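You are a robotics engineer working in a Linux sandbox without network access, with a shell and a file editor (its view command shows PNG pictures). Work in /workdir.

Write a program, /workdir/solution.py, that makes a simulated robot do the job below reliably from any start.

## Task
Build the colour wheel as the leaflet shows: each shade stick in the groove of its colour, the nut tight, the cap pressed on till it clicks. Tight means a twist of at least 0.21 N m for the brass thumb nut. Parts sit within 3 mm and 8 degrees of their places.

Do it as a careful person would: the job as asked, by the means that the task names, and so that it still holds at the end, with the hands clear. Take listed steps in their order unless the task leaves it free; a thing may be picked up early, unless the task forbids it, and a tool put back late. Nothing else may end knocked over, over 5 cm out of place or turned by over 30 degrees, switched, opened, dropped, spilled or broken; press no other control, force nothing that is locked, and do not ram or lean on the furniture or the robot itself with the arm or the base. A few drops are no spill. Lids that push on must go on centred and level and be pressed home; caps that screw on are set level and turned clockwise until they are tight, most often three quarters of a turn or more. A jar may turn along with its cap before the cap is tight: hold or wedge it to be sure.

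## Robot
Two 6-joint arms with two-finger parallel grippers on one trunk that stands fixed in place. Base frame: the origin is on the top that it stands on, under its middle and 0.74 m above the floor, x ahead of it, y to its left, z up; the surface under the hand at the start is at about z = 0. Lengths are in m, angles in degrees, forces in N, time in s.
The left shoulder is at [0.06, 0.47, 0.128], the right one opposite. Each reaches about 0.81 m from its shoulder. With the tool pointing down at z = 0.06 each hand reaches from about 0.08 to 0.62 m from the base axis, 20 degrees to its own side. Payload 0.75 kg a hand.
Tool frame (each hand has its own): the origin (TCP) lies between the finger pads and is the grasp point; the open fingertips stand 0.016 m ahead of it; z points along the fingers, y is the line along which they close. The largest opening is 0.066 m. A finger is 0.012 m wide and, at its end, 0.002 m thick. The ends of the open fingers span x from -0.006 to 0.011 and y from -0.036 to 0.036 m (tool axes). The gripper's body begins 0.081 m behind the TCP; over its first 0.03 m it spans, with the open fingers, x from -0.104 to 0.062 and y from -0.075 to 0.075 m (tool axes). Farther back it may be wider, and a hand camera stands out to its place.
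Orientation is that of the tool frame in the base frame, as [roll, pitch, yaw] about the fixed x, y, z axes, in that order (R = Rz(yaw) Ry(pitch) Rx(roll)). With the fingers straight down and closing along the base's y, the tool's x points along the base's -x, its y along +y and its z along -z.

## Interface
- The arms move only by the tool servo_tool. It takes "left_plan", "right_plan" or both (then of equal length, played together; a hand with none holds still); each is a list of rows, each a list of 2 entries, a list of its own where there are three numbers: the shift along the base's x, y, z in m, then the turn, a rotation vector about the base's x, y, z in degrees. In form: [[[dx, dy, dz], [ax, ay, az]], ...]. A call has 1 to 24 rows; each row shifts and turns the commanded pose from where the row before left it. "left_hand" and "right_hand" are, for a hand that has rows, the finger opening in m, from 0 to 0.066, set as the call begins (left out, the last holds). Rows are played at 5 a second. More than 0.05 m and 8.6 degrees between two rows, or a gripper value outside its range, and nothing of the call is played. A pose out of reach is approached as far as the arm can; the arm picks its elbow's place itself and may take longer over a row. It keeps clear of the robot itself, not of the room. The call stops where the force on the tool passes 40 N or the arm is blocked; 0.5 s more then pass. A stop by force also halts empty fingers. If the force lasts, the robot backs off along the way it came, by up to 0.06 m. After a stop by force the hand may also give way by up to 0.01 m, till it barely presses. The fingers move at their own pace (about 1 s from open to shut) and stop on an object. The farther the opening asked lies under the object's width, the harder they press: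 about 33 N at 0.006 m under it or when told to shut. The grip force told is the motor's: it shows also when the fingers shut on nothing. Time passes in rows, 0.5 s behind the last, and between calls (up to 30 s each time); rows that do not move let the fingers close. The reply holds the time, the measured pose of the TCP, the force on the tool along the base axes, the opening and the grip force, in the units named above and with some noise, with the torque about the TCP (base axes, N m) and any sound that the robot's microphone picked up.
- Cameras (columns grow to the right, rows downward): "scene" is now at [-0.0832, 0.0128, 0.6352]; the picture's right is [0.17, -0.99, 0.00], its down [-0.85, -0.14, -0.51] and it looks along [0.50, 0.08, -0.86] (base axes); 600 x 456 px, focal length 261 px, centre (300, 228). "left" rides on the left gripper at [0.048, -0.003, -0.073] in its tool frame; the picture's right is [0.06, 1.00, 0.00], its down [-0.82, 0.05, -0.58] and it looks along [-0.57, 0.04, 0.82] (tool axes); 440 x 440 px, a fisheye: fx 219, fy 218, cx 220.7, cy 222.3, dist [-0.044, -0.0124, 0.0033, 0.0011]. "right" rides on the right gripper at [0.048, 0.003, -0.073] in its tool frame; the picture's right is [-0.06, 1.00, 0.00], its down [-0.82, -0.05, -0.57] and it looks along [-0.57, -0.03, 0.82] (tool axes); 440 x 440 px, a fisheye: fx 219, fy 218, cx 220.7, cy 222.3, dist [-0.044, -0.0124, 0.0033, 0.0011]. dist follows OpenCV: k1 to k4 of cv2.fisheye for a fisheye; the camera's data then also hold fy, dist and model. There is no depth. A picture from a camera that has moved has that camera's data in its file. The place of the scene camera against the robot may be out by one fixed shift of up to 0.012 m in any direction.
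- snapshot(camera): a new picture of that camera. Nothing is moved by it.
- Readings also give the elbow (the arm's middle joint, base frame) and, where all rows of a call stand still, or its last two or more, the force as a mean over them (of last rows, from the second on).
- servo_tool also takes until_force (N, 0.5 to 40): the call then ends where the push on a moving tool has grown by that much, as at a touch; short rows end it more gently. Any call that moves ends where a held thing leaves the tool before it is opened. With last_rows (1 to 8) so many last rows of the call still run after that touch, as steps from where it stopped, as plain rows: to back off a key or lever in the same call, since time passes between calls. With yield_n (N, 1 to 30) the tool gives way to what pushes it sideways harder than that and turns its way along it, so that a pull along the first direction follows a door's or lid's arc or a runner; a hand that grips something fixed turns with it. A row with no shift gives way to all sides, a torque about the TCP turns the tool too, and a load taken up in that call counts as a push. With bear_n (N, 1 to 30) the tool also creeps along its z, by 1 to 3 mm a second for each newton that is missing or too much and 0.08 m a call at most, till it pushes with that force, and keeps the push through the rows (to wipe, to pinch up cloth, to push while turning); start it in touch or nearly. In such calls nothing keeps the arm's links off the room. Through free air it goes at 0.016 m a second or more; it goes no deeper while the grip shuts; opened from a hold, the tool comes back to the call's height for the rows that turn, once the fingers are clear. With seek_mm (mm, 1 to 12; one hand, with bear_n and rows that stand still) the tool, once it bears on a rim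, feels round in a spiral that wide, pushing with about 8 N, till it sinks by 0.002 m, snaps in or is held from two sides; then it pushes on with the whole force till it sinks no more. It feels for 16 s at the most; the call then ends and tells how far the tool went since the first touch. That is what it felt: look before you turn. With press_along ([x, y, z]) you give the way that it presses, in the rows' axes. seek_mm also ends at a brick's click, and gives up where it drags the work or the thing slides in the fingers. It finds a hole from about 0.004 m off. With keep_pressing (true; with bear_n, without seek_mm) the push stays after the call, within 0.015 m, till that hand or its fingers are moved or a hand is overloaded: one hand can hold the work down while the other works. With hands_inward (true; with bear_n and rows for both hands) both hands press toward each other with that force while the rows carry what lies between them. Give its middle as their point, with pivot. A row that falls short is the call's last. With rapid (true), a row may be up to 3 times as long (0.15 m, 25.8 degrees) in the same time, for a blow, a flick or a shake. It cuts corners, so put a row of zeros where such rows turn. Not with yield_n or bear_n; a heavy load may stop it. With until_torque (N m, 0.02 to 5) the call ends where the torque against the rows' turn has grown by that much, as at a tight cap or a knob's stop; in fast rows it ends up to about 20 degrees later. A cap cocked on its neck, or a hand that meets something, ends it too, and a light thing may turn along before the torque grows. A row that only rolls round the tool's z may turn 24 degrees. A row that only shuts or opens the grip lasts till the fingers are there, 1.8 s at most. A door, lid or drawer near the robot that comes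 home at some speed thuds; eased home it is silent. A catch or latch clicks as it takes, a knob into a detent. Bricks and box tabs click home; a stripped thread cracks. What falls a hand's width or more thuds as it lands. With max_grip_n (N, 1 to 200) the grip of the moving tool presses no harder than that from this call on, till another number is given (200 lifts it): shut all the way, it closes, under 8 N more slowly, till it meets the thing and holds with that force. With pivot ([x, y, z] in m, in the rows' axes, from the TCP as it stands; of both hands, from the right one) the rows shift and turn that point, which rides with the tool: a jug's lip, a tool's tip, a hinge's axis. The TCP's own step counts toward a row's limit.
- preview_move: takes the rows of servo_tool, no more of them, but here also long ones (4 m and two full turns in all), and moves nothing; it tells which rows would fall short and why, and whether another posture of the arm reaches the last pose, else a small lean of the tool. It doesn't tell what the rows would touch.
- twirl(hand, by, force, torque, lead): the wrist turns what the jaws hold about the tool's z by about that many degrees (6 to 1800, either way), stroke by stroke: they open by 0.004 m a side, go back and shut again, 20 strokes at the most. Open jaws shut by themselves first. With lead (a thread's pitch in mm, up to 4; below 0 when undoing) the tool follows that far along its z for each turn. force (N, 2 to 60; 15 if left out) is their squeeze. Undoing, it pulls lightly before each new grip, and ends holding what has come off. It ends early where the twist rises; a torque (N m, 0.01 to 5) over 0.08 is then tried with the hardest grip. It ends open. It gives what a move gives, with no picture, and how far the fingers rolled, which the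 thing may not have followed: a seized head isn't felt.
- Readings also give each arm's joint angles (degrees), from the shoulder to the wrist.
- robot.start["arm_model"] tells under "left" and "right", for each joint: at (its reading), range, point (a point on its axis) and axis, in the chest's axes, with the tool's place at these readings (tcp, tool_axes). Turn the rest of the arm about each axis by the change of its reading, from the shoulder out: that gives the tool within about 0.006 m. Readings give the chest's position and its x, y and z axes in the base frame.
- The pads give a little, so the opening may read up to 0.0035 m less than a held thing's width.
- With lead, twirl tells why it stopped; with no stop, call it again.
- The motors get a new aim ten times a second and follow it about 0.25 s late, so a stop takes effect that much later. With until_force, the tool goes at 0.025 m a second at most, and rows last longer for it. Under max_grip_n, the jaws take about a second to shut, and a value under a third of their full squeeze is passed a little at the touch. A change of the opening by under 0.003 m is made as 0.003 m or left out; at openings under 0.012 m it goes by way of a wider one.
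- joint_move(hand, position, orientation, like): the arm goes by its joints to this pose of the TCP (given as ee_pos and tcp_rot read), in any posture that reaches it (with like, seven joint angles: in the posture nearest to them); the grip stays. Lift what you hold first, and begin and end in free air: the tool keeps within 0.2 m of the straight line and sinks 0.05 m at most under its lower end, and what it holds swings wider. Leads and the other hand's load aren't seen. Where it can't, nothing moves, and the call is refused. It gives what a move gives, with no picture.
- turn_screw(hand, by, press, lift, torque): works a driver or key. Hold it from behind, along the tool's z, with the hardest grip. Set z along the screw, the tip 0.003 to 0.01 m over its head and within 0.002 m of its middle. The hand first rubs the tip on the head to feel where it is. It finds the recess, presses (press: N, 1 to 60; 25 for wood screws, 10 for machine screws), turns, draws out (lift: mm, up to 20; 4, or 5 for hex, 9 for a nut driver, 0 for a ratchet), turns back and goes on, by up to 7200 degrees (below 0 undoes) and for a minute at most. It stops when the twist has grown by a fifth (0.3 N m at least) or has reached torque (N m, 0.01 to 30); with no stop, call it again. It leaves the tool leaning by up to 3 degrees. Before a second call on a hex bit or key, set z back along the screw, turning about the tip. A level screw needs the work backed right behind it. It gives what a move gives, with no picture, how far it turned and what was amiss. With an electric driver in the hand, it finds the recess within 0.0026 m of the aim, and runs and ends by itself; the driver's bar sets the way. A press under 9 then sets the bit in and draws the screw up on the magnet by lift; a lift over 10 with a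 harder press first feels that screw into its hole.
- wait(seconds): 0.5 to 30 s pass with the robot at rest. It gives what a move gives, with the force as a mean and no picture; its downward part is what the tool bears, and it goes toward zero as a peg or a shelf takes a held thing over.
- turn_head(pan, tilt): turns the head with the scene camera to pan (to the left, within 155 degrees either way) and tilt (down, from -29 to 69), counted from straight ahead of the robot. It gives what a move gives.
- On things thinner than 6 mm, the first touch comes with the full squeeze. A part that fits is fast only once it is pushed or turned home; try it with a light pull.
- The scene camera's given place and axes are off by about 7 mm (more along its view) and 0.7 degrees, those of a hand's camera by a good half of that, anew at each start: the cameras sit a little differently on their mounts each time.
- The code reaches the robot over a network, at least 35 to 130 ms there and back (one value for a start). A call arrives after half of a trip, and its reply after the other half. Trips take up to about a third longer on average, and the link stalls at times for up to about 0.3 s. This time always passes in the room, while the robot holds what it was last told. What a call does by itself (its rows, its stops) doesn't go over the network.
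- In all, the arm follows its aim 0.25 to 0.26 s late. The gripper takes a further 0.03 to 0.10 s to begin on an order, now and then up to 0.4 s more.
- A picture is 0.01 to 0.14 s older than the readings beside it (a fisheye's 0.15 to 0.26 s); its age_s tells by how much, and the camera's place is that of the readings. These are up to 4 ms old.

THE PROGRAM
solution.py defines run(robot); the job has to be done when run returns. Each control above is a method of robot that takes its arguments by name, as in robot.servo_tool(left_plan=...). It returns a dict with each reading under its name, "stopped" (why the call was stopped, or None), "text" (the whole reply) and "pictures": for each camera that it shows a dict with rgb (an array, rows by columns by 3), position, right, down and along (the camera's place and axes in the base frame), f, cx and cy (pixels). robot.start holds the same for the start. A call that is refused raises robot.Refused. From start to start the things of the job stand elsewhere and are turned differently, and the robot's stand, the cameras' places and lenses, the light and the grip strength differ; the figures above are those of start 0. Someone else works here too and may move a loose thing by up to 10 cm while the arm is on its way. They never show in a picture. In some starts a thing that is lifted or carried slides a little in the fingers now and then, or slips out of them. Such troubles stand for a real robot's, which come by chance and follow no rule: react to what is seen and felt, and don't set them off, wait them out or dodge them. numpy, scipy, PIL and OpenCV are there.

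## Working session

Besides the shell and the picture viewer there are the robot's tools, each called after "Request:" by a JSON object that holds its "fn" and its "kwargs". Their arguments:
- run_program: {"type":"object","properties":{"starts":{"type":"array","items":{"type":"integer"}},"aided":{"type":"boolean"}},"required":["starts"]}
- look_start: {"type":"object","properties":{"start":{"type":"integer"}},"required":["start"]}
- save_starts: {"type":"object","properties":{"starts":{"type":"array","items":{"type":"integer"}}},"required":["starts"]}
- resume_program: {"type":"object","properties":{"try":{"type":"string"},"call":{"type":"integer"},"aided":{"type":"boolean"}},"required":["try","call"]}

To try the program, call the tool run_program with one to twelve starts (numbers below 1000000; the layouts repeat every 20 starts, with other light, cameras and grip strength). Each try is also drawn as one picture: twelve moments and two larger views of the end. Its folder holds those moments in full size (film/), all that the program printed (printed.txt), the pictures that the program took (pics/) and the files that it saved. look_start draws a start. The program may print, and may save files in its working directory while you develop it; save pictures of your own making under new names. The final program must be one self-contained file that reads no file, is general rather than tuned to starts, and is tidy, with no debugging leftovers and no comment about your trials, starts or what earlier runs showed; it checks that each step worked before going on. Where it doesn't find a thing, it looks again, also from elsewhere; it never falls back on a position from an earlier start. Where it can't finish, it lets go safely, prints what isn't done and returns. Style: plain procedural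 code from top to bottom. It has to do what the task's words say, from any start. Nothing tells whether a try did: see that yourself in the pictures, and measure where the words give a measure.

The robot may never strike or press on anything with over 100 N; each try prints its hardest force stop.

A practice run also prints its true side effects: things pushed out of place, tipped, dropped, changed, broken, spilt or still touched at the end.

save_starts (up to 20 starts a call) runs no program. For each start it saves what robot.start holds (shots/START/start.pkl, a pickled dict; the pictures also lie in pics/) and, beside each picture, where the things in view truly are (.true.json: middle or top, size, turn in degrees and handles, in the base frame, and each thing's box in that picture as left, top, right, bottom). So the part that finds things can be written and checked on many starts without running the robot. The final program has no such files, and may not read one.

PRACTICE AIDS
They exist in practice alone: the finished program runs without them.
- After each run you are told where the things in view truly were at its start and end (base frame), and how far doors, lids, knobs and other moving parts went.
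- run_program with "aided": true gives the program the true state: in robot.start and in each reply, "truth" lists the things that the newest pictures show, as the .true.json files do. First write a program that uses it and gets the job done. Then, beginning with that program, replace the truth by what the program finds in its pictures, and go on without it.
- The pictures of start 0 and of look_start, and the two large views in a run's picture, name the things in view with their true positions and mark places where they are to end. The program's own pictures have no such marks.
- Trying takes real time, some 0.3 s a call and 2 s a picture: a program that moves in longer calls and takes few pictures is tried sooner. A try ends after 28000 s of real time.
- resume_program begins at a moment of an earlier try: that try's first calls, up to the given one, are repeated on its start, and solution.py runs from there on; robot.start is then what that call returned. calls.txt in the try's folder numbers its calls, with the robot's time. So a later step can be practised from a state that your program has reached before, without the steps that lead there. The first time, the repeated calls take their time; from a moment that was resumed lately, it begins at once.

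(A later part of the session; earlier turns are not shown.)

```bash
cd /workdir && cat src/g_way.py src/h_plan.py
```

```text
# ---------------------------------------------------------------- keeping clear

PARTS = list(COLOURS) + list(SHAPES)
MAT_HALF = np.array([0.14, 0.3])
PARK = {"left": frame(tool_axes(0), [0.24, 0.34, 0.23]), "right": frame(tool_axes(0), [0.24, -0.34, 0.23])}


def title(name):
    return name + " stick" * (name in COLOURS)


def seat(name):
    """Where a part belongs, in the wheel's frame."""
    if name in COLOURS:
        return frame(groove_axes(name)) @ frame(None, [PIN_CIRCLE, 0, STICK_THICK])
    if name == "cap":
        return frame(None, UP * (POST_HEIGHT - 0.0085))
    below = list(SHAPES)[:list(SHAPES).index(name)]
    return frame(None, UP * (STICK_THICK + sum(map(height_of, below))))


def over_wheel(points, radius=0.09):
    """Which points lie over the wheel's top."""
    local = apply(inverse(WORLD["wheel"]), points)
    return (np.hypot(local[..., 0], local[..., 1]) < radius) & (local[..., 2] > -0.012)


def floor_at(point, around=0.0):
    """The height of the cover, the wheel, the mat or the table under a point; the mat counts as that much wider."""
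    if over_wheel(point):
        radius, thick = SHAPES["cover"][1]
        return WHEEL_TOP + STICK_THICK + thick * ("cover" in WORLD["built"] and over_wheel(point, radius))
    return MAT_TOP if np.all(np.abs(apply(inverse(WORLD["mat"]), point)[:2]) < MAT_HALF + around) else 0.0


def handle(name, pose):
    """The point of a part that the fingers go to."""
    return apply(pose, NAIL * (name in COLOURS))


def outline(name):
    """Points on a part's surface, in its own frame."""
    if name in COLOURS:
        return np.array([[x, y, 0] for x in np.linspace(STICK_BACK, NAIL_END - 0.003, 11) for y in (-0.006, 0.006)] + [[NAIL_END, 0, 0]])
    rims = np.array(SHAPES[name])
    return np.vstack([ring(r, z, 6 + int(r * 600)) for r, z in np.vstack([rims, (rims[1:] + rims[:-1]) / 2])])


def lowest(name, pose):
    return min(apply(pose, outline(name))[:, 2].min(), pose[2, 3])


def resting(name, pose, floor):
    """The pose moved up or down until the part's lowest point is at this height."""
    return shifted(pose, UP * (floor - lowest(name, pose)))


def obstacles(but=None, coming=()):
    """Points on all that a hand must not touch: wheel, parts in place or coming, loose parts, racks, trunk, leaflet, basket, cloth.
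    The part that is to be taken is left out, and so is the wheel's top around it if it lies there."""
    wheel = [ring(r, 0.003, int(r * 560)) for r in np.arange(0.082, 0.02, -0.012)] + [ring(0.065, -0.03, 30)]
    wheel += [ring(0.0035, z, 4) for z in np.arange(POST_HEIGHT, 0, -0.008)]
    wheel += [apply(seat(name), outline(name)) for name in WORLD["built"] + list(coming) if name != but]
    wheel = apply(WORLD["wheel"], np.vstack(wheel))
    if but in WORLD["places"]:
        spot = handle(but, WORLD["places"][but])
        wheel = wheel[(wheel[:, 2] > floor_at(spot) + 0.003) | (np.linalg.norm(wheel - spot, axis=1) > 0.04)]
    trunk = [ring(0.045 if z < 0.1 else 0.034, z, 24) for z in np.arange(0.01, 0.35, 0.012)]
    leaflet = [[MAT_HALF[0] + 0.027 + 0.45 * z, y, z] for z in np.arange(0, 0.29, 0.018) for y in np.arange(-0.27, 0.28, 0.018)]
    beside = [[0.08 + x, -0.35 - y, z] for x in np.arange(0, 0.2, 0.018) for y in np.arange(0, 0.25, 0.018)
              for z in (0.03, 0.06, 0.09) if z > 0.08 or x * y == 0]
    beside += [[x, y, 0.03] for x in np.arange(-0.1, 0.11, 0.02) for y in np.arange(0.41, 0.6, 0.02)]
    parts = [apply(pose, outline(name)) for name, pose in WORLD["places"].items() if name != but]
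    return np.vstack([wheel, apply(WORLD["mat"], leaflet + beside)] + trunk + parts + WORLD["rails"])


def hand_boxes(opening):
    """Boxes round the gripper's body, its two cameras and its fingers, in the tool frame."""
    boxes = [[[-0.039, -0.076, -0.22], [0.032, 0.076, -0.078]], [[0.03, -0.011, -0.096], [0.062, 0.011, -0.074]],
             [[-0.12, -0.025, -0.145], [-0.06, 0.025, -0.095]], [[-0.06, -0.015, -0.16], [-0.039, 0.015, -0.11]]]
    lengths = (0, 0.009, 0.02, 0.032, 0.044, 0.06, 0.094)
    for near, far in zip(lengths, lengths[1:]):
        back, front, thick = max(-0.003 - 0.35 * far, -0.028), min(0.008 + 0.27 * far, 0.032), 0.002 + 0.23 * far if far <= 0.06 else 0.04
        boxes += [[[back, inner, 0.016 - far], [front, inner + thick, 0.016 - near]] for inner in (opening / 2, -opening / 2 - thick)]
    return np.array(boxes)


def clearance(pose, boxes, points):
    """Least distance from the boxes of a hand at this pose to the points."""
    local = apply(inverse(pose), points)
    local = local[np.all((local > boxes[:, 0].min(0) - 0.03) & (local < boxes[:, 1].max(0) + 0.03), 1)][:, None]
    outside = np.maximum(np.maximum(boxes[:, 0] - local, local - boxes[:, 1]), 0)
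    return np.sqrt((outside ** 2).sum(2).min(initial=0.03 ** 2))


def raised(hand, pose, height):
    """The pose lifted to a height, and drawn away from the trunk and towards the shoulder as far as need be."""
    lifted = shifted(pose, UP * max(0, height - pose[2, 3]))
    camera = apply(lifted, [-0.09, 0, -0.12]) * [1, 1, 0]
    if height > pose[2, 3]:
        lifted = shifted(lifted, unit(camera) * np.clip(0.1 - np.linalg.norm(camera), 0, 0.02))
    inward = unit((ARMS[hand]["shoulder"] - pose[:3, 3]) * [1, 1, 0])
    for pull in np.arange(0, 0.09, 0.005):
        if posture(hand, shifted(lifted, pull * inward)) is not None:
            return shifted(lifted, pull * inward)
    return pose


def ways(hand, goal, aside):
    """Ways to a pose that begin with a level shift aside, each as legs up, across and down:
    the low and straight ones first, then those that turn in the open."""
    q, start = ARMS[hand]["q"], hand_pose(hand)
    near = np.linalg.norm(gap(goal, start) * np.repeat([1, 0.1], 3)) < 0.05
    side, foot = np.sign(ARMS[hand]["shoulder"][1]), shifted(start, aside)
    choices = [(0, 0, None)] * int(near) + [(height, bow, None) for height in (0.075, 0.105, 0.14, 0.175, 0.21, 0.24)
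                                            for bow in ((0,) if near else (0, 0.05, -0.05, 0.11, -0.11))]
    choices += [(0.21, 0, [x, side * y, 0.21]) for y in (0.15, 0.05, 0.25) for x in (0.2, 0.27, 0.13)]
    for height, bow, place in choices:
        try:
            up = line(hand, q, foot, 0.007) if aside.any() else []
            up += line(hand, ([q] + up)[-1], raised(hand, foot, height), 0.03 - 0.02 * aside.any()) if height > start[2, 3] + 0.003 else []
            across = []
            for stop in ([frame(end[:3, :3], place) for end in (start, goal)] if place else []) + [raised(hand, goal, height)]:
                across += line(hand, ([q] + up + across)[-1], stop, bow=bow)
            yield up, across, line(hand, across[-1], goal, 0.02) if height > goal[2, 3] else []
        except Trouble:
            continue


def load_clearance(name, pose, points):
    """Least distance from a part at this pose, taken as a box or a cylinder, to the points."""
    local, body = apply(inverse(pose), points), outline(name)
    if name in SHAPES:
        local = np.c_[np.hypot(local[:, 0], local[:, 1]), np.zeros(len(local)), local[:, 2]]
    return clearance(np.eye(4), np.array([[body.min(0), body.max(0)]]), local)


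def route(hand, goal, opening):
    """The legs of the first clear way to a pose, or else of the clearest; None if all are too narrow.
    From under something that overhangs, the way first leads out to where there is most room to rise."""
    arm, points, boxes, start = ARMS[hand], obstacles(), hand_boxes(opening), hand_pose(hand)

    def room(pose):
        return min(clearance(pose, boxes, points), load_clearance(arm["load"], pose @ arm["held"], points) if arm["load"] else 1)

    def margin(pose):
        return (room(pose) + 0.001) / min([0.018 if arm["load"] else 0.025] + [0.001 + spare + 0.15 * np.linalg.norm(pose[:3, 3] - end) for end, spare in ends])

    def headroom(aside):
        stations = [aside * share for share in (0.2, 0.4, 0.6, 0.8)] + [aside + UP * z for z in np.arange(0, 0.07, 0.01)]
        return min([1] + [margin(shifted(start, at)) for at in stations]) * (posture(hand, shifted(start, aside)) is not None)

    ends = [(pose[:3, 3], 0.8 * room(pose)) for pose in (start, goal)]
    best = (max(0.2, 0.45 - 0.15 * WORLD["attempt"]), None)
    for asides in ([np.zeros(3)], np.vstack([ring(size, 0, 24) for size in (0.015, 0.03, 0.05, 0.075, 0.1)])):
        for legs in ways(hand, goal, max(asides, key=headroom)):
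            path = np.array(sum(legs, [arm["q"]]))
            poses = (forward(hand, q + arm["offsets"])[0] for q in np.vstack([path[1:], (path[1:] + path[:-1]) / 2]))
            least = min(map(margin, poses)) if min(map(elbow_room, path[1:])) > -0.01 else 0
            if least >= 1:
                return legs
            best = max(best, (least, legs), key=lambda way: way[0])
    return best[1]


def park(hand):
    if np.linalg.norm(gap(PARK[hand], hand_pose(hand)) * np.repeat([1, 0.1], 3)) > 0.02:
        travel(hand, PARK[hand])


def travel(hand, goal, opening=None):
    """Takes the hand and its load to a pose, if need be by way of its parking place; the other hand makes room first."""
    width = max(opening or 0, reading(hand, "gripper_width"))
    if goal is not PARK[hand]:
        park(HANDS[1 - HANDS.index(hand)])
    legs = route(hand, goal, width)
    if legs is None and goal is not PARK[hand]:
        park(hand)
        legs = route(hand, goal, width)
    if legs is None:
        raise NoWay("the %s hand finds no clear way" % hand)
    legs = [leg for leg in legs if leg]
    for leg in legs:
        follow(hand, leg, opening=opening if leg is legs[0] else None, rest=2 * (leg is legs[-1]))



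# ---------------------------------------------------------------- choosing grips

WIDTHS = {"cover": 0.028, "sleeve": 0.022, "washer": 0.022, "nut": 0.029, "cap": 0.0173, **{colour: 0.0124 for colour in COLOURS}}
OPENINGS = {name: width + (0.011 if name == "washer" else 0.015) for name, width in WIDTHS.items()}
# Where a round part is gripped: the height on its axis, and how far the fingertips reach past that point.
GRIP_POINTS = {"cover": (0.016, 0.007), "sleeve": (0.018, 0.008), "washer": (0.001, 0.004), "nut": (0.0095, 0.007), "cap": (0.007, 0.0048)}
# Grips on the nail of a stick that lies flat or raised: cost, lean, and how far the fingertips reach below its face.
FLAT_GRIPS = ((0, 0, 0.002), (2, 6, 0.002), (12, -15, 0.0015), (13, 20, 0.0015), (15, -30, 0.001))
RAISED_GRIPS = ((0, 7, 0.0065), (1, 12, 0.0065), (2, 0, 0.0065), (9, 0, 0.002), (11, 0, 0.0005))
TIP = np.array([0.003, 0, 0.016])
NAIL = np.array([0.062, 0, 0])


def doubt():
    """A chance cost that grows with each failed attempt, so that the next one goes about it differently."""
    return WORLD["attempt"] * WORLD["dice"].rand()


def strain(hand, pose, name, points, rise=0.02):
    """How awkward a pose is for the hand, open for a part or else shut, by reach and by room; infinite where it will not do."""
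    postures = [posture(hand, shifted(pose, UP * z), 2 * DEG) for z in (rise, 0)]
    if postures[0] is None or postures[1] is None:
        return np.inf
    boxes = hand_boxes(OPENINGS.get(name, 0))
    room, above = (clearance(shifted(pose, UP * z), boxes, points) for z in (0, 0.015))
    corners = apply(pose, np.where(pose[2, :3] > 0, boxes[:4, 0], boxes[:4, 1]))
    if room < 0.002 or any(corner[2] < floor_at(corner, 0.06) + 0.006 for corner in corners):
        return np.inf
    return max(0, 42 - postures[0][2] / DEG) / 6 + max(0, 0.005 - room) * 400 + max(0, 0.012 - above) * 300


def round_grip(name, heading, lean):
    """The tool's pose in the frame of a round part."""
    height, reach = GRIP_POINTS[name]
    axes = tool_axes(heading, lean)
    return frame(axes, UP * height - axes @ [0.002, 0, TIP[2] - reach])


def grips(name, pose):
    """Ways to take a part that lies at this pose: their cost and the tool's pose in the part's frame."""
    floor = floor_at(handle(name, pose), 0.01 * (name in COLOURS))
    if name in COLOURS:
        flat = handle(name, pose)[2] < floor + 0.006
        for cost, lean, depth in FLAT_GRIPS if flat else RAISED_GRIPS:
            for more, further, heading in ((0, 0, 0), (5, 0.005, 0), (7, -0.005, 0), (9, 0, 180), (14, 0.005, 180), (16, -0.005, 180)):
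                axes = tool_axes(heading * DEG, lean * DEG)
                yield cost + more, frame(axes, NAIL + [further, 0, -depth] - axes @ TIP)
        return
    upright, most = np.cos(12 * DEG), 80 if pose[2, 2] > -0.7 else 145
    headings = np.arange(0, 360, 15) * DEG if abs(pose[2, 2]) > upright else bearing(pose[2]) + np.array([0, np.pi])
    for lean in (0, 10, -10, 20, -20, 30, -30, 40, 50) if pose[2, 2] > upright else range(-most, most + 1, 5):
        for heading in headings:
            grip = round_grip(name, heading, lean * DEG)
            slant = np.arccos(-(pose @ grip)[2, 2]) / DEG
            tips = apply(pose @ grip, TIP + [[0.005, 0, 0], [-0.005, 0, 0]])[:, 2].min()
            across = abs((pose @ grip)[:3, 1] @ WORLD["mat"][:3, 0]) if name == "washer" and pose[2, 3] > floor + 0.004 else 0
            if slant < 56 and across < 0.55:
                yield (lean / 20) ** 2 + (slant / 30) ** 2 + 3 * across, shifted(grip, pose[2, :3] * max(0, floor - 0.0005 - tips))


def holds(name, grip):
    """Ways to hold a part over its place: their cost and its pose in the wheel's frame as it goes over the pin or post.
    A part that is held much askew or back to front is hard to measure, and a cap hard to press."""
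    if name in COLOURS:
        return [(30 * (grip[0, 0] > -0.97) + (pitch - 2) / 4 + (roll / 5) ** 2,
                 seat(name) @ frame(rotation([0, -pitch * DEG, 0]) @ rotation([roll * DEG, 0, 0])))
                for pitch in (2, 7) for roll in (0, 5, -5, 10, -10, 14, -14)]
    cost = 30 * (1 + grip[2, 2]) * (name == "cap" or grip[2, 2] > -0.85)
    return [(cost, frame(turn_z(turn * DEG), UP * (POST_HEIGHT - 0.006))) for turn in range(0, 360, 30)]


def viewpoint(hand, name, above):
    """A pose over the post, moved aside until neither the fingers nor the load hide the wheel."""
    ahead, sight = unit(np.cross(above[:3, 1], UP)), above[:3, :3] @ [-0.4, 0, 1]
    to_wheel = (WORLD["wheel"] - above @ ARMS[hand]["mount"])[:3, 3]
    aside = max((to_wheel - sight * to_wheel[2] / sight[2]) @ ahead, 0.06 * (name == "cover"))
    return raised(hand, shifted(above, ahead * aside), 0)


def placing(hand, name, grip, points):
    """The easiest way to hold a part over its place with this grip: cost and pose in the wheel's frame."""
    ways = [(np.inf, None)]
    for cost, hold in holds(name, grip):
        goal = WORLD["wheel"] @ hold @ grip
        cost += strain(hand, goal, name, points)
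        if name in SHAPES and cost < np.inf:
            cost += 0.2 * abs(posture(hand, goal)[5]) + strain(hand, shifted(goal, UP * (seat(name)[2, 3] - hold[2, 3] + 0.004)), name, points)
            cost += 0.2 * strain(hand, viewpoint(hand, name, shifted(goal, UP * 0.02)), name, points, 0)
        ways.append((cost + doubt(), hold))
    return min(ways, key=lambda way: way[0])


def takings(name, pose, points):
    """For each hand and lean the easiest way to take a part: cost, hand and grip, the best first."""
    best = {}
    for hand in HANDS:
        for cost, grip in grips(name, pose):
            cost += strain(hand, pose @ grip, name, points)
            if cost < np.inf:
                cost += 0.2 * abs(posture(hand, pose @ grip)[5]) * (name in SHAPES) + doubt()
                key = (hand, round(grip[2, 0], 2))
                best[key] = min(best.get(key, (np.inf,)), (cost, hand, grip), key=lambda way: way[0])
    return sorted(best.values(), key=lambda way: way[0]) or [(np.inf, None, None)]


def plan(name, pose, coming=()):
    """The easiest way for one hand to bring a part to its place: whole cost, cost of placing it, hand and grip."""
    points, best = obstacles(name, coming), (np.inf, np.inf, None, None)
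    for cost, hand, grip in takings(name, pose, points):
        if cost < best[0]:
            more = placing(hand, name, grip, points)[0]
            best = min(best, (cost + more, more, hand, grip), key=lambda way: way[0])
    return best


def free_spots(name):
    """Poses on the mat or the table, clear of everything, where a part could be set down; those between the arms first."""
    points = obstacles(name)
    tree, spots = cKDTree(points[points[:, 2] < 0.08, :2]), []
    offset = frame(None, UP * STICK_THICK - NAIL) if name in COLOURS else np.eye(4)
    for x in np.arange(0.1, 0.42, 0.015):
        for y in np.arange(-0.18, 0.181, 0.02):
            for heading in np.arange(0, 360, 30 if name in COLOURS else 360) * DEG:
                pose = frame(turn_z(heading), [x, y, 0]) @ offset
                body = apply(pose, outline(name))
                floors = {floor_at(corner + spare) for corner in body[::len(body) // 3] for spare in ring(0.022, 0, 4)}
                room = tree.query(body[:, :2])[0].min()
                if len(floors) == 1 and room > 0.018:
                    spots.append((np.hypot(x - 0.16, y) - 3 * min(room, 0.04), shifted(pose, UP * floors.pop())))
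    return [spot for _, spot in sorted(spots, key=lambda entry: entry[0])]


def plan_drag(name):
    """How shut fingertips, behind a stick or in a round part's bore, draw it into the open: cost, hand, first and last pose."""
    pose, points = WORLD["places"][name], obstacles(name)
    tree, best = cKDTree(points[:, :2]), (np.inf, None, None, None)
    middle = apply(pose, outline(name).mean(0))
    if name in COLOURS:
        height = floor_at(middle) + 0.002
        strokes = [apply(pose, [[x, side * 0.013, 0], [x, -side * 0.035, 0]]) for x in (0.008, 0.033, 0.058) for side in (1, -1)]
    else:
        height = apply(pose, outline(name))[:, 2].max()
        strokes = [np.array([middle, middle + 0.05 * level(turn * DEG)]) for turn in range(0, 360, 30)]
    for stroke in strokes:
        gain = np.diff(tree.query(stroke[:, :2])[0])[0] - np.linalg.norm(stroke[0] - middle) / 3
        for hand in HANDS if gain > 0.01 and floor_at(stroke[1], 0.02) < height else ():
            for heading in np.arange(0, 360, 30) * DEG:
                for lean in (0, 15, 30, 45):
                    axes = tool_axes(heading, lean * DEG)
                    ends = [frame(axes, np.r_[at[:2], height] - axes @ TIP) for at in stroke]
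                    cost = lean / 10 - 200 * gain + doubt() + sum(strain(hand, at, None, points) for at in ends)
                    best = min(best, (cost, hand, *ends), key=lambda way: way[0])
    return best


def nearer_hand(name):
    place = handle(name, WORLD["wheel"] @ seat(name))
    return min(HANDS, key=lambda hand: np.linalg.norm(place - ARMS[hand]["shoulder"]))


def plan_relay(hand, name, grip, tilts=(0, 12, 24)):
    """Where to set a part down with this grip so that it is easily brought to its place: whole cost and pose.
    A round part may be let go at a tilt that eases the hand's lean; from a slight one it rights itself.
    One that was taken upside down is stood on its rim, to be taken again from its other side."""
    points, ways, spots = obstacles(name), [], free_spots(name)
    upright = np.cross(grip[:3, 2], -UP)
    for tilt in (0,) if name in COLOURS else tilts if grip[2, 2] < 0.4 else (90,) + tilts[4:]:
        attitude = rotation(unit(upright) * min(tilt * DEG, np.arccos(-np.clip(grip[2, 2], -1, 1))))
        for spot in spots:
            for turn in (0,) if name in COLOURS else np.arange(0, 360, 45) * DEG:
                pose = resting(name, spot @ frame(turn_z(turn) @ attitude), spot[2, 3])
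                at = shifted(pose @ grip, UP * 0.002)
                cost = strain(hand, at, name, points, 0.06) + 400 * max(0, 0.015 - clearance(at, hand_boxes(0.05), points))
                if cost < 4 and (tilt != 90 or takings(name, pose, points)[0][0] < 9):
                    whole, last, taker, _ = plan(name, spot)
                    ways.append((cost + whole + tilt / 12, pose))
                    if taker == nearer_hand(name) and cost + whole - last < 1:
                        return ways[-1]
                    break
            if len(ways) > (150 if name in COLOURS else 8):
                break
        if ways:
            break
    return min(ways, key=lambda way: way[0], default=(np.inf, None))
```

```bash
cd /workdir && cat src/i_find.py src/j_ready.py src/k_sticks.py
```

```text
# ---------------------------------------------------------------- finding things on the table

TABLE = np.array([0.28, 0.0, 0.0])
TABLE_HALF = (0.3, 0.48)
RACK_TOP = 0.02


def spot_mat(picture):
    """The pose of the grey mat's middle."""
    cell = 0.003
    flat, points = plan_view(picture, frame(None, TABLE + UP * 0.004), 0.4, 0.54, cell)
    grey = tint(flat)[..., 1]
    grey = np.clip(grey, *np.percentile(grey, [35, 80]))
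    x, y = np.meshgrid(np.arange(-66, 67) * cell, np.arange(-114, 115) * cell, indexing="ij")
    best = (-np.inf, None)
    for yaw in np.arange(-12, 12.1, 1.0) * DEG:
        depth = np.minimum(MAT_HALF[0] - np.abs(x * np.cos(yaw) + y * np.sin(yaw)), MAT_HALF[1] - np.abs(y * np.cos(yaw) - x * np.sin(yaw)))
        border = np.clip(depth / cell, -1, 1) * (np.abs(depth) < 0.016)
        scores = cv2.filter2D(grey - grey.mean(), -1, (border - border.mean()).astype(np.float32))
        if scores.max() > best[0]:
            best = (scores.max(), frame(turn_z(yaw), points.reshape(-1, 3)[scores.argmax()] * [1, 1, 0]))
    return best[1]


def off_limits(points):
    """Which points lie where the leaflet, the basket or the robot's feet are."""
    local = apply(inverse(WORLD["mat"]), points)
    barred = (local[..., 0] > MAT_HALF[0] + 0.035) | ((local[..., 0] > 0.05) & (local[..., 1] < -MAT_HALF[1] - 0.04))
    for foot, radius in [(ARMS[hand]["shoulder"], 0.15) for hand in HANDS] + [(np.zeros(3), 0.05)]:
        barred |= np.linalg.norm((points - foot)[..., :2], axis=-1) < radius
    return barred


def behind_wheel(picture, points):
    """Which points the wheel hides from the camera."""
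    eye, wheel = picture["pose"][:3, 3], WORLD["wheel"][:3, 3]
    sight = eye + (points - eye) * ((eye[2] - wheel[2]) / (eye[2] - points[..., 2:]))
    return (np.linalg.norm(sight - wheel, axis=-1) < 0.082) & (points[..., 2] < wheel[2] - 0.01)


def unexplained(picture, points):
    """Which points are well in view, not hidden by the wheel and not off limits."""
    eye = picture["pose"][:3, 3]
    steep = np.linalg.norm((points - eye)[..., :2], axis=-1) < 1.5 * eye[2]
    return in_view(picture, pixels(picture, points)) & steep & ~behind_wheel(picture, points) & ~off_limits(points)


def other_parts(name):
    """The known poses of all parts but this one, loose or in place."""
    poses = dict(WORLD["places"], **{other: WORLD["wheel"] @ seat(other) for other in WORLD["built"]})
    return {other: pose for other, pose in poses.items() if other != name}


def masked(picture, name, points, margin, depth):
    """Which points the camera sees within a margin of another known part that lies at most this deep below them."""
    eye = picture["pose"][:3, 3]
    others = np.vstack([apply(pose, outline(other)) for other, pose in other_parts(name).items()] + [eye + UP])
    others = others[others[:, 2] > points[..., 2].min() - depth]
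    apart = cKDTree(unit(others - eye)).query(unit(points - eye), distance_upper_bound=0.15)[0]
    return apart * np.linalg.norm(points - eye, axis=-1) < margin


def peaks(scores, count, apart):
    """Indices of the highest scores that lie some cells apart."""
    scores, found = scores.copy(), []
    for _ in range(count):
        row, column = np.unravel_index(scores.argmax(), scores.shape)
        found.append((row, column))
        scores[max(0, row - apart):row + apart + 1, max(0, column - apart):column + apart + 1] = -1
    return found


def spot_sticks(picture, colours, height, headings):
    """For each colour the likeliest poses of a stick at this height, with their scores."""
    cell, half = 0.002, 24
    flat, points = plan_view(picture, frame(None, TABLE + UP * height), *TABLE_HALF, cell)
    flat, allowed = tone(flat), unexplained(picture, points)
    fine = np.arange(-2 * half - 0.5, 2 * half + 1) * cell / 2
    x, y = np.meshgrid(fine, fine, indexing="ij")
    scores = np.empty((len(colours), len(headings)) + flat.shape[:2], np.float32)
    for k, heading in enumerate(headings):
        along, across = x * np.cos(heading) + y * np.sin(heading), y * np.cos(heading) - x * np.sin(heading)
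        window = ((np.abs(along) < 0.046) & (np.abs(across) < 0.013))[::2, ::2].astype(np.float32)
        window /= window.sum()
        variance = (cv2.filter2D(flat ** 2, -1, window) - cv2.filter2D(flat, -1, window) ** 2).sum(2)
        for c, colour in enumerate(colours):
            paint = cv2.resize(stick_paint(colour, along + 0.033, across).astype(np.float32), window.shape, interpolation=cv2.INTER_AREA)
            paint = tone(cv2.GaussianBlur(paint, (0, 0), 1.0))
            paint -= np.tensordot(window, paint, 2)
            power = (window[..., None] * paint ** 2).sum()
            product = sum(cv2.filter2D(flat[..., i], -1, window * paint[..., i]) for i in range(3))
            scores[c, k] = product / np.sqrt(power * (np.maximum(variance, 0) + 0.15 * power)) * allowed
    return {colour: [(scores[c, :, i, j].max(), frame(turn_z(headings[scores[c, :, i, j].argmax()]), points[i, j]) @ frame(None, [-0.033, 0, 0]))
                     for i, j in peaks(scores[c].max(0), 6, 10)] for c, colour in enumerate(colours)}


def ring_mean(image, inner, outer, cell):
    """The mean of a plan view over a ring round each cell."""
    steps = np.arange(-int(outer / cell) - 1, int(outer / cell) + 2) * cell
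    radius = np.hypot(*np.meshgrid(steps, steps))
    weights = np.clip((outer - radius) / cell + 0.5, 0, 1) * np.clip((radius - inner) / cell + 0.5 + (inner == 0), 0, 1)
    return cv2.filter2D(image, -1, (weights / weights.sum()).astype(np.float32))


def spot_round(picture, name, on_wheel=False):
    """The likeliest places of a round part on the table or on the wheel, with their scores, leaving out those of the other parts."""
    cell = 0.0015
    height = {"cover": 0.006, "sleeve": 0.025, "washer": 0.008, "nut": 0.013, "cap": 0.011}[name]
    flat, points = plan_view(picture, frame(None, TABLE + UP * (height + (WHEEL_TOP if on_wheel else 0.005))), *TABLE_HALF, cell)
    allowed = unexplained(picture, points)
    on_mat = np.all(np.abs(apply(inverse(WORLD["mat"]), points)[..., :2]) < MAT_HALF - 0.02, 2)
    if (allowed & on_mat).any():
        flat = flat * (np.array([140, 144, 150], np.float32) / np.median(flat[allowed & on_mat] + 1, 0))
    hue, light = tint(flat), np.log(flat.sum(2) + 40)
    if name == "cover":
        dark = np.clip((np.median(light) - light - 0.4) / 0.5, 0, 1) * (np.linalg.norm(hue[..., :2], axis=2) < 0.17)
        scores = ring_mean(dark, 0, 0.04, cell) - 1.5 * ring_mean(dark, 0.049, 0.058, cell)
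    elif name == "nut":
        yellow = np.clip(-hue[..., 1] - 1.5 * np.maximum(0, np.abs(hue[..., 0] - 0.09) - 0.07), 0, 0.4)
        face = ring_mean(light, 0.007, 0.012, cell)
        glint = np.clip(face - ring_mean(light, 0.019, 0.025, cell) - 0.1, 0, 0.3) * (face - ring_mean(light, 0, 0.003, cell) > 0.15)
        scores = 6 * (ring_mean(yellow, 0.005, 0.013, cell) - ring_mean(yellow, 0.019, 0.025, cell)) + 5 * glint
        scores += 1.5 * np.minimum(face - ring_mean(light, 0, 0.003, cell), 0.4)
        scores *= np.clip(ring_mean(yellow, 0.005, 0.013, cell) / 0.08, 0, 1)
    elif name == "washer":
        inside, outside = ring_mean(light, 0.005, 0.01, cell), ring_mean(light, 0.014, 0.019, cell)
        rough = np.sqrt(np.maximum(ring_mean(light ** 2, 0.005, 0.01, cell) - inside ** 2, 0))
        rough += np.sqrt(np.maximum(ring_mean(light ** 2, 0.014, 0.019, cell) - outside ** 2, 0))
        scores = np.abs(inside - outside) / (rough + 0.1) * np.clip(2 - 20 * np.linalg.norm(ring_mean(hue, 0.005, 0.01, cell)[..., :2], axis=2), 0, 1)
    else:
        pink = np.clip((hue[..., 0] - 0.1) / 0.15, 0, 1) * np.clip((0.5 * hue[..., 0] + hue[..., 1] + 0.03) / 0.08, 0, 1) * (hue[..., 1] < 0.15)
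        pink = pink.astype(np.float32)
        scores = ring_mean(pink, 0, 0.016, cell) if name == "sleeve" else ring_mean(pink, 0, 0.007, cell) - 2 * ring_mean(pink, 0.015, 0.021, cell)
    allowed &= (over_wheel(points) == on_wheel) & ~masked(picture, name, points, 0.01, 0 if on_wheel else 0.03)
    scores = scores * allowed * (np.where(on_mat, 1, 0.4) if name == "washer" else 1)
    return [(scores[cell], frame(None, np.r_[points[cell][:2], floor_at(points[cell])])) for cell in peaks(scores, 4, 15)]


# Views of the wheel: turn from the shoulder's bearing, distance back, height and lean; the last ones are spares.
VIEWS = ((0, 0.11, 0.19, 0), (0, 0.03, 0.19, 25), (-50, 0.11, 0.17, 0), (-65, 0.1, 0.11, 0), (0, 0.1, 0.1, 0), (0, 0.12, 0.11, -15),
         (0, 0.08, 0.11, 25), (60, 0.1, 0.11, 0), (50, 0.07, 0.16, 15), (35, 0.08, 0.11, 25), (35, 0.12, 0.11, -15), (-35, 0.08, 0.11, 25),
         (-35, 0.12, 0.11, -15), (95, 0.1, 0.13, 0), (-95, 0.1, 0.13, 0), (20, 0.05, 0.2, 0))


def look_over():
    """A picture from the head with the hands out of the way, shifted so that it agrees with the hands' view of the wheel."""
    for hand in HANDS:
        park(hand)
    picture = look("scene")
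    picture["pose"] = shifted(picture["pose"], WORLD["shift"])
    return picture


def calibrate_hand(hand):
    """Shows the wheel to a hand's camera from several sides; tells whether it was seen often enough."""
    seen = 0
    for turn, back, height, lean in VIEWS:
        centre = WORLD["wheel"][:3, 3]
        heading = bearing(centre - ARMS[hand]["shoulder"]) + turn * DEG
        goal = frame(tool_axes(heading, lean * DEG), np.r_[centre[:2], height] - back * level(heading))
        if seen < 9 and posture(hand, goal, 2 * DEG) is not None and clearance(goal, hand_boxes(0.066), obstacles()) > 0.02:
            travel(hand, goal)
            if add_view(hand):
                seen += 1
                calibrate()
    return seen >= 4


def taken(name, pose):
    """Whether another part is known to lie where this one is thought to be."""
    middle = apply(pose, outline(name).mean(0))
    return any(np.linalg.norm(apply(at, outline(other).mean(0)) - middle) < 0.016 for other, at in other_parts(name).items())


def read_rack(hand):
    """Looks down on the sticks on this hand's side of the mat and notes where each colour lies."""
    side = np.sign(ARMS[hand]["shoulder"][1])
    heading = bearing(WORLD["mat"][:3, 0]) + side * 90 * DEG
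    travel(hand, frame(tool_axes(heading, -8 * DEG), apply(WORLD["mat"], [0, side * 0.27, 0.14])))
    picture = look(hand)
    missing = [colour for colour in COLOURS if colour not in WORLD["places"]]
    for colour, guesses in spot_sticks(picture, missing, RACK_TOP, [heading]).items():
        for score, guess in guesses:
            likely = score > 0.4 and side * apply(inverse(WORLD["mat"]), guess[:3, 3])[1] > 0.1 and not taken(colour, guess)
            pose = see_stick(picture, colour, guess, 4) if likely else None
            if pose is not None and shows_colour(picture, pose, colour) and not taken(colour, pose):
                WORLD["places"][colour] = pose
                WORLD["rails"].append(apply(pose, [[x, y, -0.005] for x in (0.001, 0.04) for y in (-0.018, -0.006, 0.006, 0.018)]))
                break


def get_ready():
    """Finds the mat and the wheel, calibrates the hands on the wheel and notes where the parts lie."""
    for hand in HANDS:
        move(hand, PARK[hand])
        step(hand, PARK[hand])
    picture = look("scene")
    for _ in range(3):
        rough = spot_wheel(picture)[0]
        WORLD.update(mat=spot_mat(picture), wheel=rough, views=[])
        for arm in ARMS.values():
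            arm.update(offsets=np.zeros(6), mount=arm["told_mount"])
        seen = all(calibrate_hand(hand) for hand in HANDS)
        picture = look_over()
        if seen and np.linalg.norm(gap(spot_wheel(picture)[0], rough) * np.repeat([1, 0.05], 3)) < 0.012:
            break
    else:
        raise Trouble("the wheel is not seen well")
    WORLD["shift"] = (WORLD["wheel"] - rough)[:3, 3] * [1, 1, 0]
    WORLD["mat"] = shifted(WORLD["mat"], WORLD["shift"])
    picture["pose"] = shifted(picture["pose"], WORLD["shift"])
    for hand in HANDS[::-1]:
        read_rack(hand)
    for name in ("cover", "sleeve", "cap", "nut", "washer"):
        WORLD["places"][name] = spot_round(picture, name)[0][1]


# ---------------------------------------------------------------- handling parts

# How far above their places the nut and the cap rest before they are turned or pressed home.
LOOSE = {"nut": 0.009, "cap": 0.004}


def flattened(pose):
    """The pose with its slight tilt left out; a marked tilt is kept."""
    return frame(turn_z(bearing(pose[:3, 0])), pose[:3, 3]) if pose[2, 2] > np.cos(5 * DEG) else pose


def see(picture, name, pose, reach, loose=False):
    """Finds a part near a pose, which may be loose in tilt too; returns None if it is not there."""
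    if name in COLOURS:
        return see_stick(picture, name, pose, reach)
    pose, share = see_round(picture, name, pose, reach, *(0.003, 0.04) if loose else ())
    return pose if share > 0.45 else None


def look_at_part(hand, name, reach):
    """Measures a loose part anew from where the hand stands."""
    pose = WORLD["places"].pop(name)
    pose = see(look(hand), name, pose, reach, pose[2, 2] < 0.99)
    if pose is None:
        raise Trouble("the %s is not where it was" % title(name))
    WORLD["places"][name] = flattened(pose)
    return WORLD["places"][name]


def look_at_load(hand, strict=True):
    """Measures how the load sits in the fingers; returns the picture."""
    arm, picture = ARMS[hand], look(hand)
    pose = see(picture, arm["load"], hand_pose(hand) @ arm["held"], 24, True)
    if reading(hand, "gripper_width") < 0.006 or (pose is None and strict):
        raise Trouble("the %s is not in the fingers as it should be" % title(arm["load"]))
    if pose is not None:
        arm["held"] = inverse(hand_pose(hand)) @ pose
    return picture


def look_at_wheel(picture):
    """The wheel's pose as this close picture shows it; a marked shift, turn or tilt is noted for later."""
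    pose, _, count = measure_wheel(picture, 0, (0.002, 0.008))
    if count < 45 or np.linalg.norm(gap(picture["pose"] @ pose, WORLD["wheel"]) * np.repeat([1, 0.15], 3)) > 0.002:
        other, _, more = measure_wheel(picture, 24, (0.004, 0.03))
        pose, count = (other, more) if more > count else (pose, count)
    if count < 30:
        before, WORLD["wheel"] = WORLD["wheel"], spot_wheel(picture)[0]
        pose, _, count = measure_wheel(picture, 12, (0.004, 0.03))
        WORLD["wheel"] = before
    if count < 30:
        raise Trouble("the wheel is not where it was")
    pose = picture["pose"] @ pose
    shift = gap(pose, WORLD["wheel"])
    if np.linalg.norm(shift[3:5]) > DEG and count > 55:
        WORLD["wheel"] = pose
    elif np.linalg.norm(shift[:2]) > 0.003 or abs(shift[5]) > 2 * DEG:
        WORLD["wheel"] = frame(turn_z(shift[5]) @ WORLD["wheel"][:3, :3], WORLD["wheel"][:3, 3] + shift[:3] * [1, 1, 0])
    return pose


def take(hand, name, grip):
    """Picks a part up with this grip."""
    arm = ARMS[hand]
    travel(hand, shifted(WORLD["places"][name] @ grip, UP * 0.035), OPENINGS[name])
    pose = look_at_part(hand, name, 30)
    step(hand, shifted(pose @ grip, UP * 0.012))
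    pose = look_at_part(hand, name, 8)
    lower(hand, pose @ grip)
    width = set_fingers(hand, 0.0, max_grip_n=18)
    if abs(width - WIDTHS[name]) > 0.004:
        raise Trouble("the fingers missed the %s" % title(name))
    arm.update(load=name, held=inverse(hand_pose(hand)) @ pose, source=WORLD["places"].pop(name))
    WORLD["heard"] = []
    rise = next((z for z in (0.016, 0.011, 0.006) if load_clearance(name, shifted(pose, UP * z), obstacles()) > 0.005), 0.002)
    move(hand, shifted(hand_pose(hand), UP * rise), 0.008)
    look_at_load(hand)


def let_go(hand):
    """Opens the fingers and lifts them clear, and notes where the load was left."""
    arm, name = ARMS[hand], ARMS[hand]["load"]
    WORLD["places"][name] = hand_pose(hand) @ arm["held"]
    arm.update(load=None, held=np.eye(4))
    set_fingers(hand, OPENINGS[name])
    move(hand, raised(hand, hand_pose(hand), hand_pose(hand)[2, 3] + 0.02), 0.01)


def set_down(hand):
    """Sets the load down at a free spot, upright if its grip allows; one that cannot be got out goes back where it lay."""
    arm, name = ARMS[hand], ARMS[hand]["load"]
    spot = plan_relay(hand, name, inverse(arm["held"]), (0, 12, 24, 32, 180))[1]
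    try:
        if spot is None:
            raise NoWay("there is no room to set the %s down" % title(name))
        travel(hand, shifted(spot @ inverse(arm["held"]), UP * 0.025))
    except NoWay:
        spot = arm["source"]
        if np.linalg.norm(gap(spot, hand_pose(hand) @ arm["held"])[:3]) > 0.03:
            raise
    look_at_load(hand, False)
    goal = spot @ inverse(arm["held"])
    lower(hand, shifted(goal, UP * max(0.001, floor_at(spot[:3, 3]) + 0.001 - apply(goal, TIP)[2])))
    let_go(hand)


def engage(hand, hold, wheel=None):
    """Lines the load's hole up over the pin or post and lowers it on to it, a little aside if it does not go."""
    arm = ARMS[hand]

    def miss(aside):
        picture = look_at_load(hand)
        goal = shifted((look_at_wheel(picture) if wheel is None else wheel) @ hold, aside)
        error = gap(goal, hand_pose(hand) @ arm["held"])
        return goal @ inverse(arm["held"]), np.linalg.norm(error[:2]), -error[2]

    for offset in ((0, 0), (0, 0), (1, 0), (-1, 0), (0, 1), (0, -1)):
        aside = hand_pose(hand)[:3, :2] @ offset * [0.0013, 0.0013, 0]
        for attempt in range(5):
            goal, off, above = miss(aside)
            if off < 0.0008 + 0.0001 * attempt and above < 0.012:
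                break
            settle(hand, shifted(goal, UP * 0.0085))
        lower(hand, shifted(goal, UP * 0.0003))
        _, off, above = miss(np.zeros(3))
        if off < (0.0016 if wheel is None else 0.003) and above < 0.0035:
            return
        move(hand, shifted(hand_pose(hand), UP * 0.013), 0.007)
    raise Trouble("the %s does not go on" % title(arm["load"]))


def misplacement(picture, name):
    """How far a part lies off its place on the wheel: sideways, upwards, in tilt and in turn; infinite if it is not seen there."""
    place = look_at_wheel(picture) @ seat(name)
    pose = see(picture, name, shifted(place, UP * LOOSE.get(name, 0) / 2), 12 + 1000 * LOOSE.get(name, 0), True)
    if pose is None or (name in SHAPES and not shows_paint(picture, pose, name)) or (name == "white" and not shows_white_end(picture, pose)):
        return np.full(4, np.inf)
    miss = gap(inverse(place) @ pose, np.eye(4))
    return np.array([np.linalg.norm(miss[:2]), miss[2], np.linalg.norm(miss[3:5]), abs(miss[5]) * (name in COLOURS)])


def in_place(picture, name):
    """Whether a close picture shows a part in its groove or on the post, if not yet turned or pressed home."""
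    limits = (0.0018, 0.002, 6 * DEG, 5 * DEG) if name in COLOURS else (0.003, 0.003 + LOOSE.get(name, 0), 8 * DEG, 1)
    return np.all(misplacement(picture, name) < limits)


def leave(hand):
    """Lets go of the load and checks that it is in its place."""
    name = ARMS[hand]["load"]
    let_go(hand)
    if not in_place(look(hand), name):
        raise Trouble("the %s is not seen in its place" % title(name))


def seat_stick(hand, hold):
    """Lowers the held stick's hole over its pin and leaves it in its groove."""
    travel(hand, shifted(WORLD["wheel"] @ hold @ inverse(ARMS[hand]["held"]), UP * 0.022))
    engage(hand, hold)
    leave(hand)


def lead_down(hand, hold, wheel, end):
    """Leads the load down the post to this height; where its bore catches, it is lifted off and tried a little aside."""
    height, aside = hold[2, 3], np.zeros(3)
    asides = [level(turn * DEG) * size for size in (0.0013, 0.0022) for turn in (0, 180, 90, 270)]
    while height > end:
        deeper = max(end, height - 0.014)
        goal = wheel @ frame(hold[:3, :3], UP * deeper) @ inverse(ARMS[hand]["held"])
        step(hand, shifted(goal, aside))
        short = hand_pose(hand)[2, 3] - goal[2, 3]
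        if short < 0.004:
            height = deeper
        elif asides:
            aside, height = asides.pop(0), deeper + short
            relax(hand)
            step(hand, shifted(goal, aside + UP * (short + 0.003)))
        else:
            relax(hand)
            return


def put_on_post(hand, hold):
    """Brings the held part's bore over the tip of the post and leads it down, but for the cap, to the parts below."""
    arm, name = ARMS[hand], ARMS[hand]["load"]
    above = shifted(WORLD["wheel"] @ hold @ inverse(arm["held"]), UP * 0.02)
    travel(hand, viewpoint(hand, name, above))
    wheel = look_at_wheel(look_at_load(hand))
    if np.linalg.norm(gap(above, hand_pose(hand))[:3]) > 0.01:
        travel(hand, shifted(wheel @ hold @ inverse(arm["held"]), UP * 0.02))
    engage(hand, hold, wheel)
    if name != "cap":
        lead_down(hand, hold, wheel, seat(name)[2, 3] + LOOSE.get(name, 0) + (0.0045 if name == "washer" else 0.002))
        leave(hand)


def drag_clear(name):
    """Draws a part that no grip reaches into the open."""
    _, hand, first, last = plan_drag(name)
    if hand is None:
        raise Trouble("no hand reaches the %s" % title(name))
    set_fingers(hand, 0.0)
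    travel(hand, shifted(first, UP * 0.012))
    step(hand, shifted(first, -UP * 0.003))
    play(hand, [shifted(ARMS[hand]["aim"], (last - first)[:3, 3] * k / 8) for k in range(1, 9)], rest=2)
    move(hand, shifted(hand_pose(hand), UP * 0.02), 0.01)
    WORLD["places"][name] = shifted(WORLD["places"][name], (last - first)[:3, 3] / 2)
    locate(name)


def pick(name):
    """Takes a part with a hand that can bring it to its place, by way of the table if it is better changed over or turned."""
    if takings(name, WORLD["places"][name], obstacles(name))[0][1] is None:
        drag_clear(name)
    for relays in range(3):
        cost, _, hand, grip = plan(name, WORLD["places"][name])
        first, giver, way = takings(name, WORLD["places"][name], obstacles(name))[0]
        if relays == 2 or cost <= first + 3.5 or cost <= first + 3.5 + plan_relay(giver, name, way)[0]:
            break
        take(giver, name, way)
        set_down(giver)
        if name in COLOURS:
            look_at_part(giver, name, 24)
        else:
            locate(name)
    if hand is None:
        raise Trouble("no hand can bring the %s to its place" % title(name))
    take(hand, name, grip)
    return hand, placing(hand, name, grip, obstacles(name))[1]
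```

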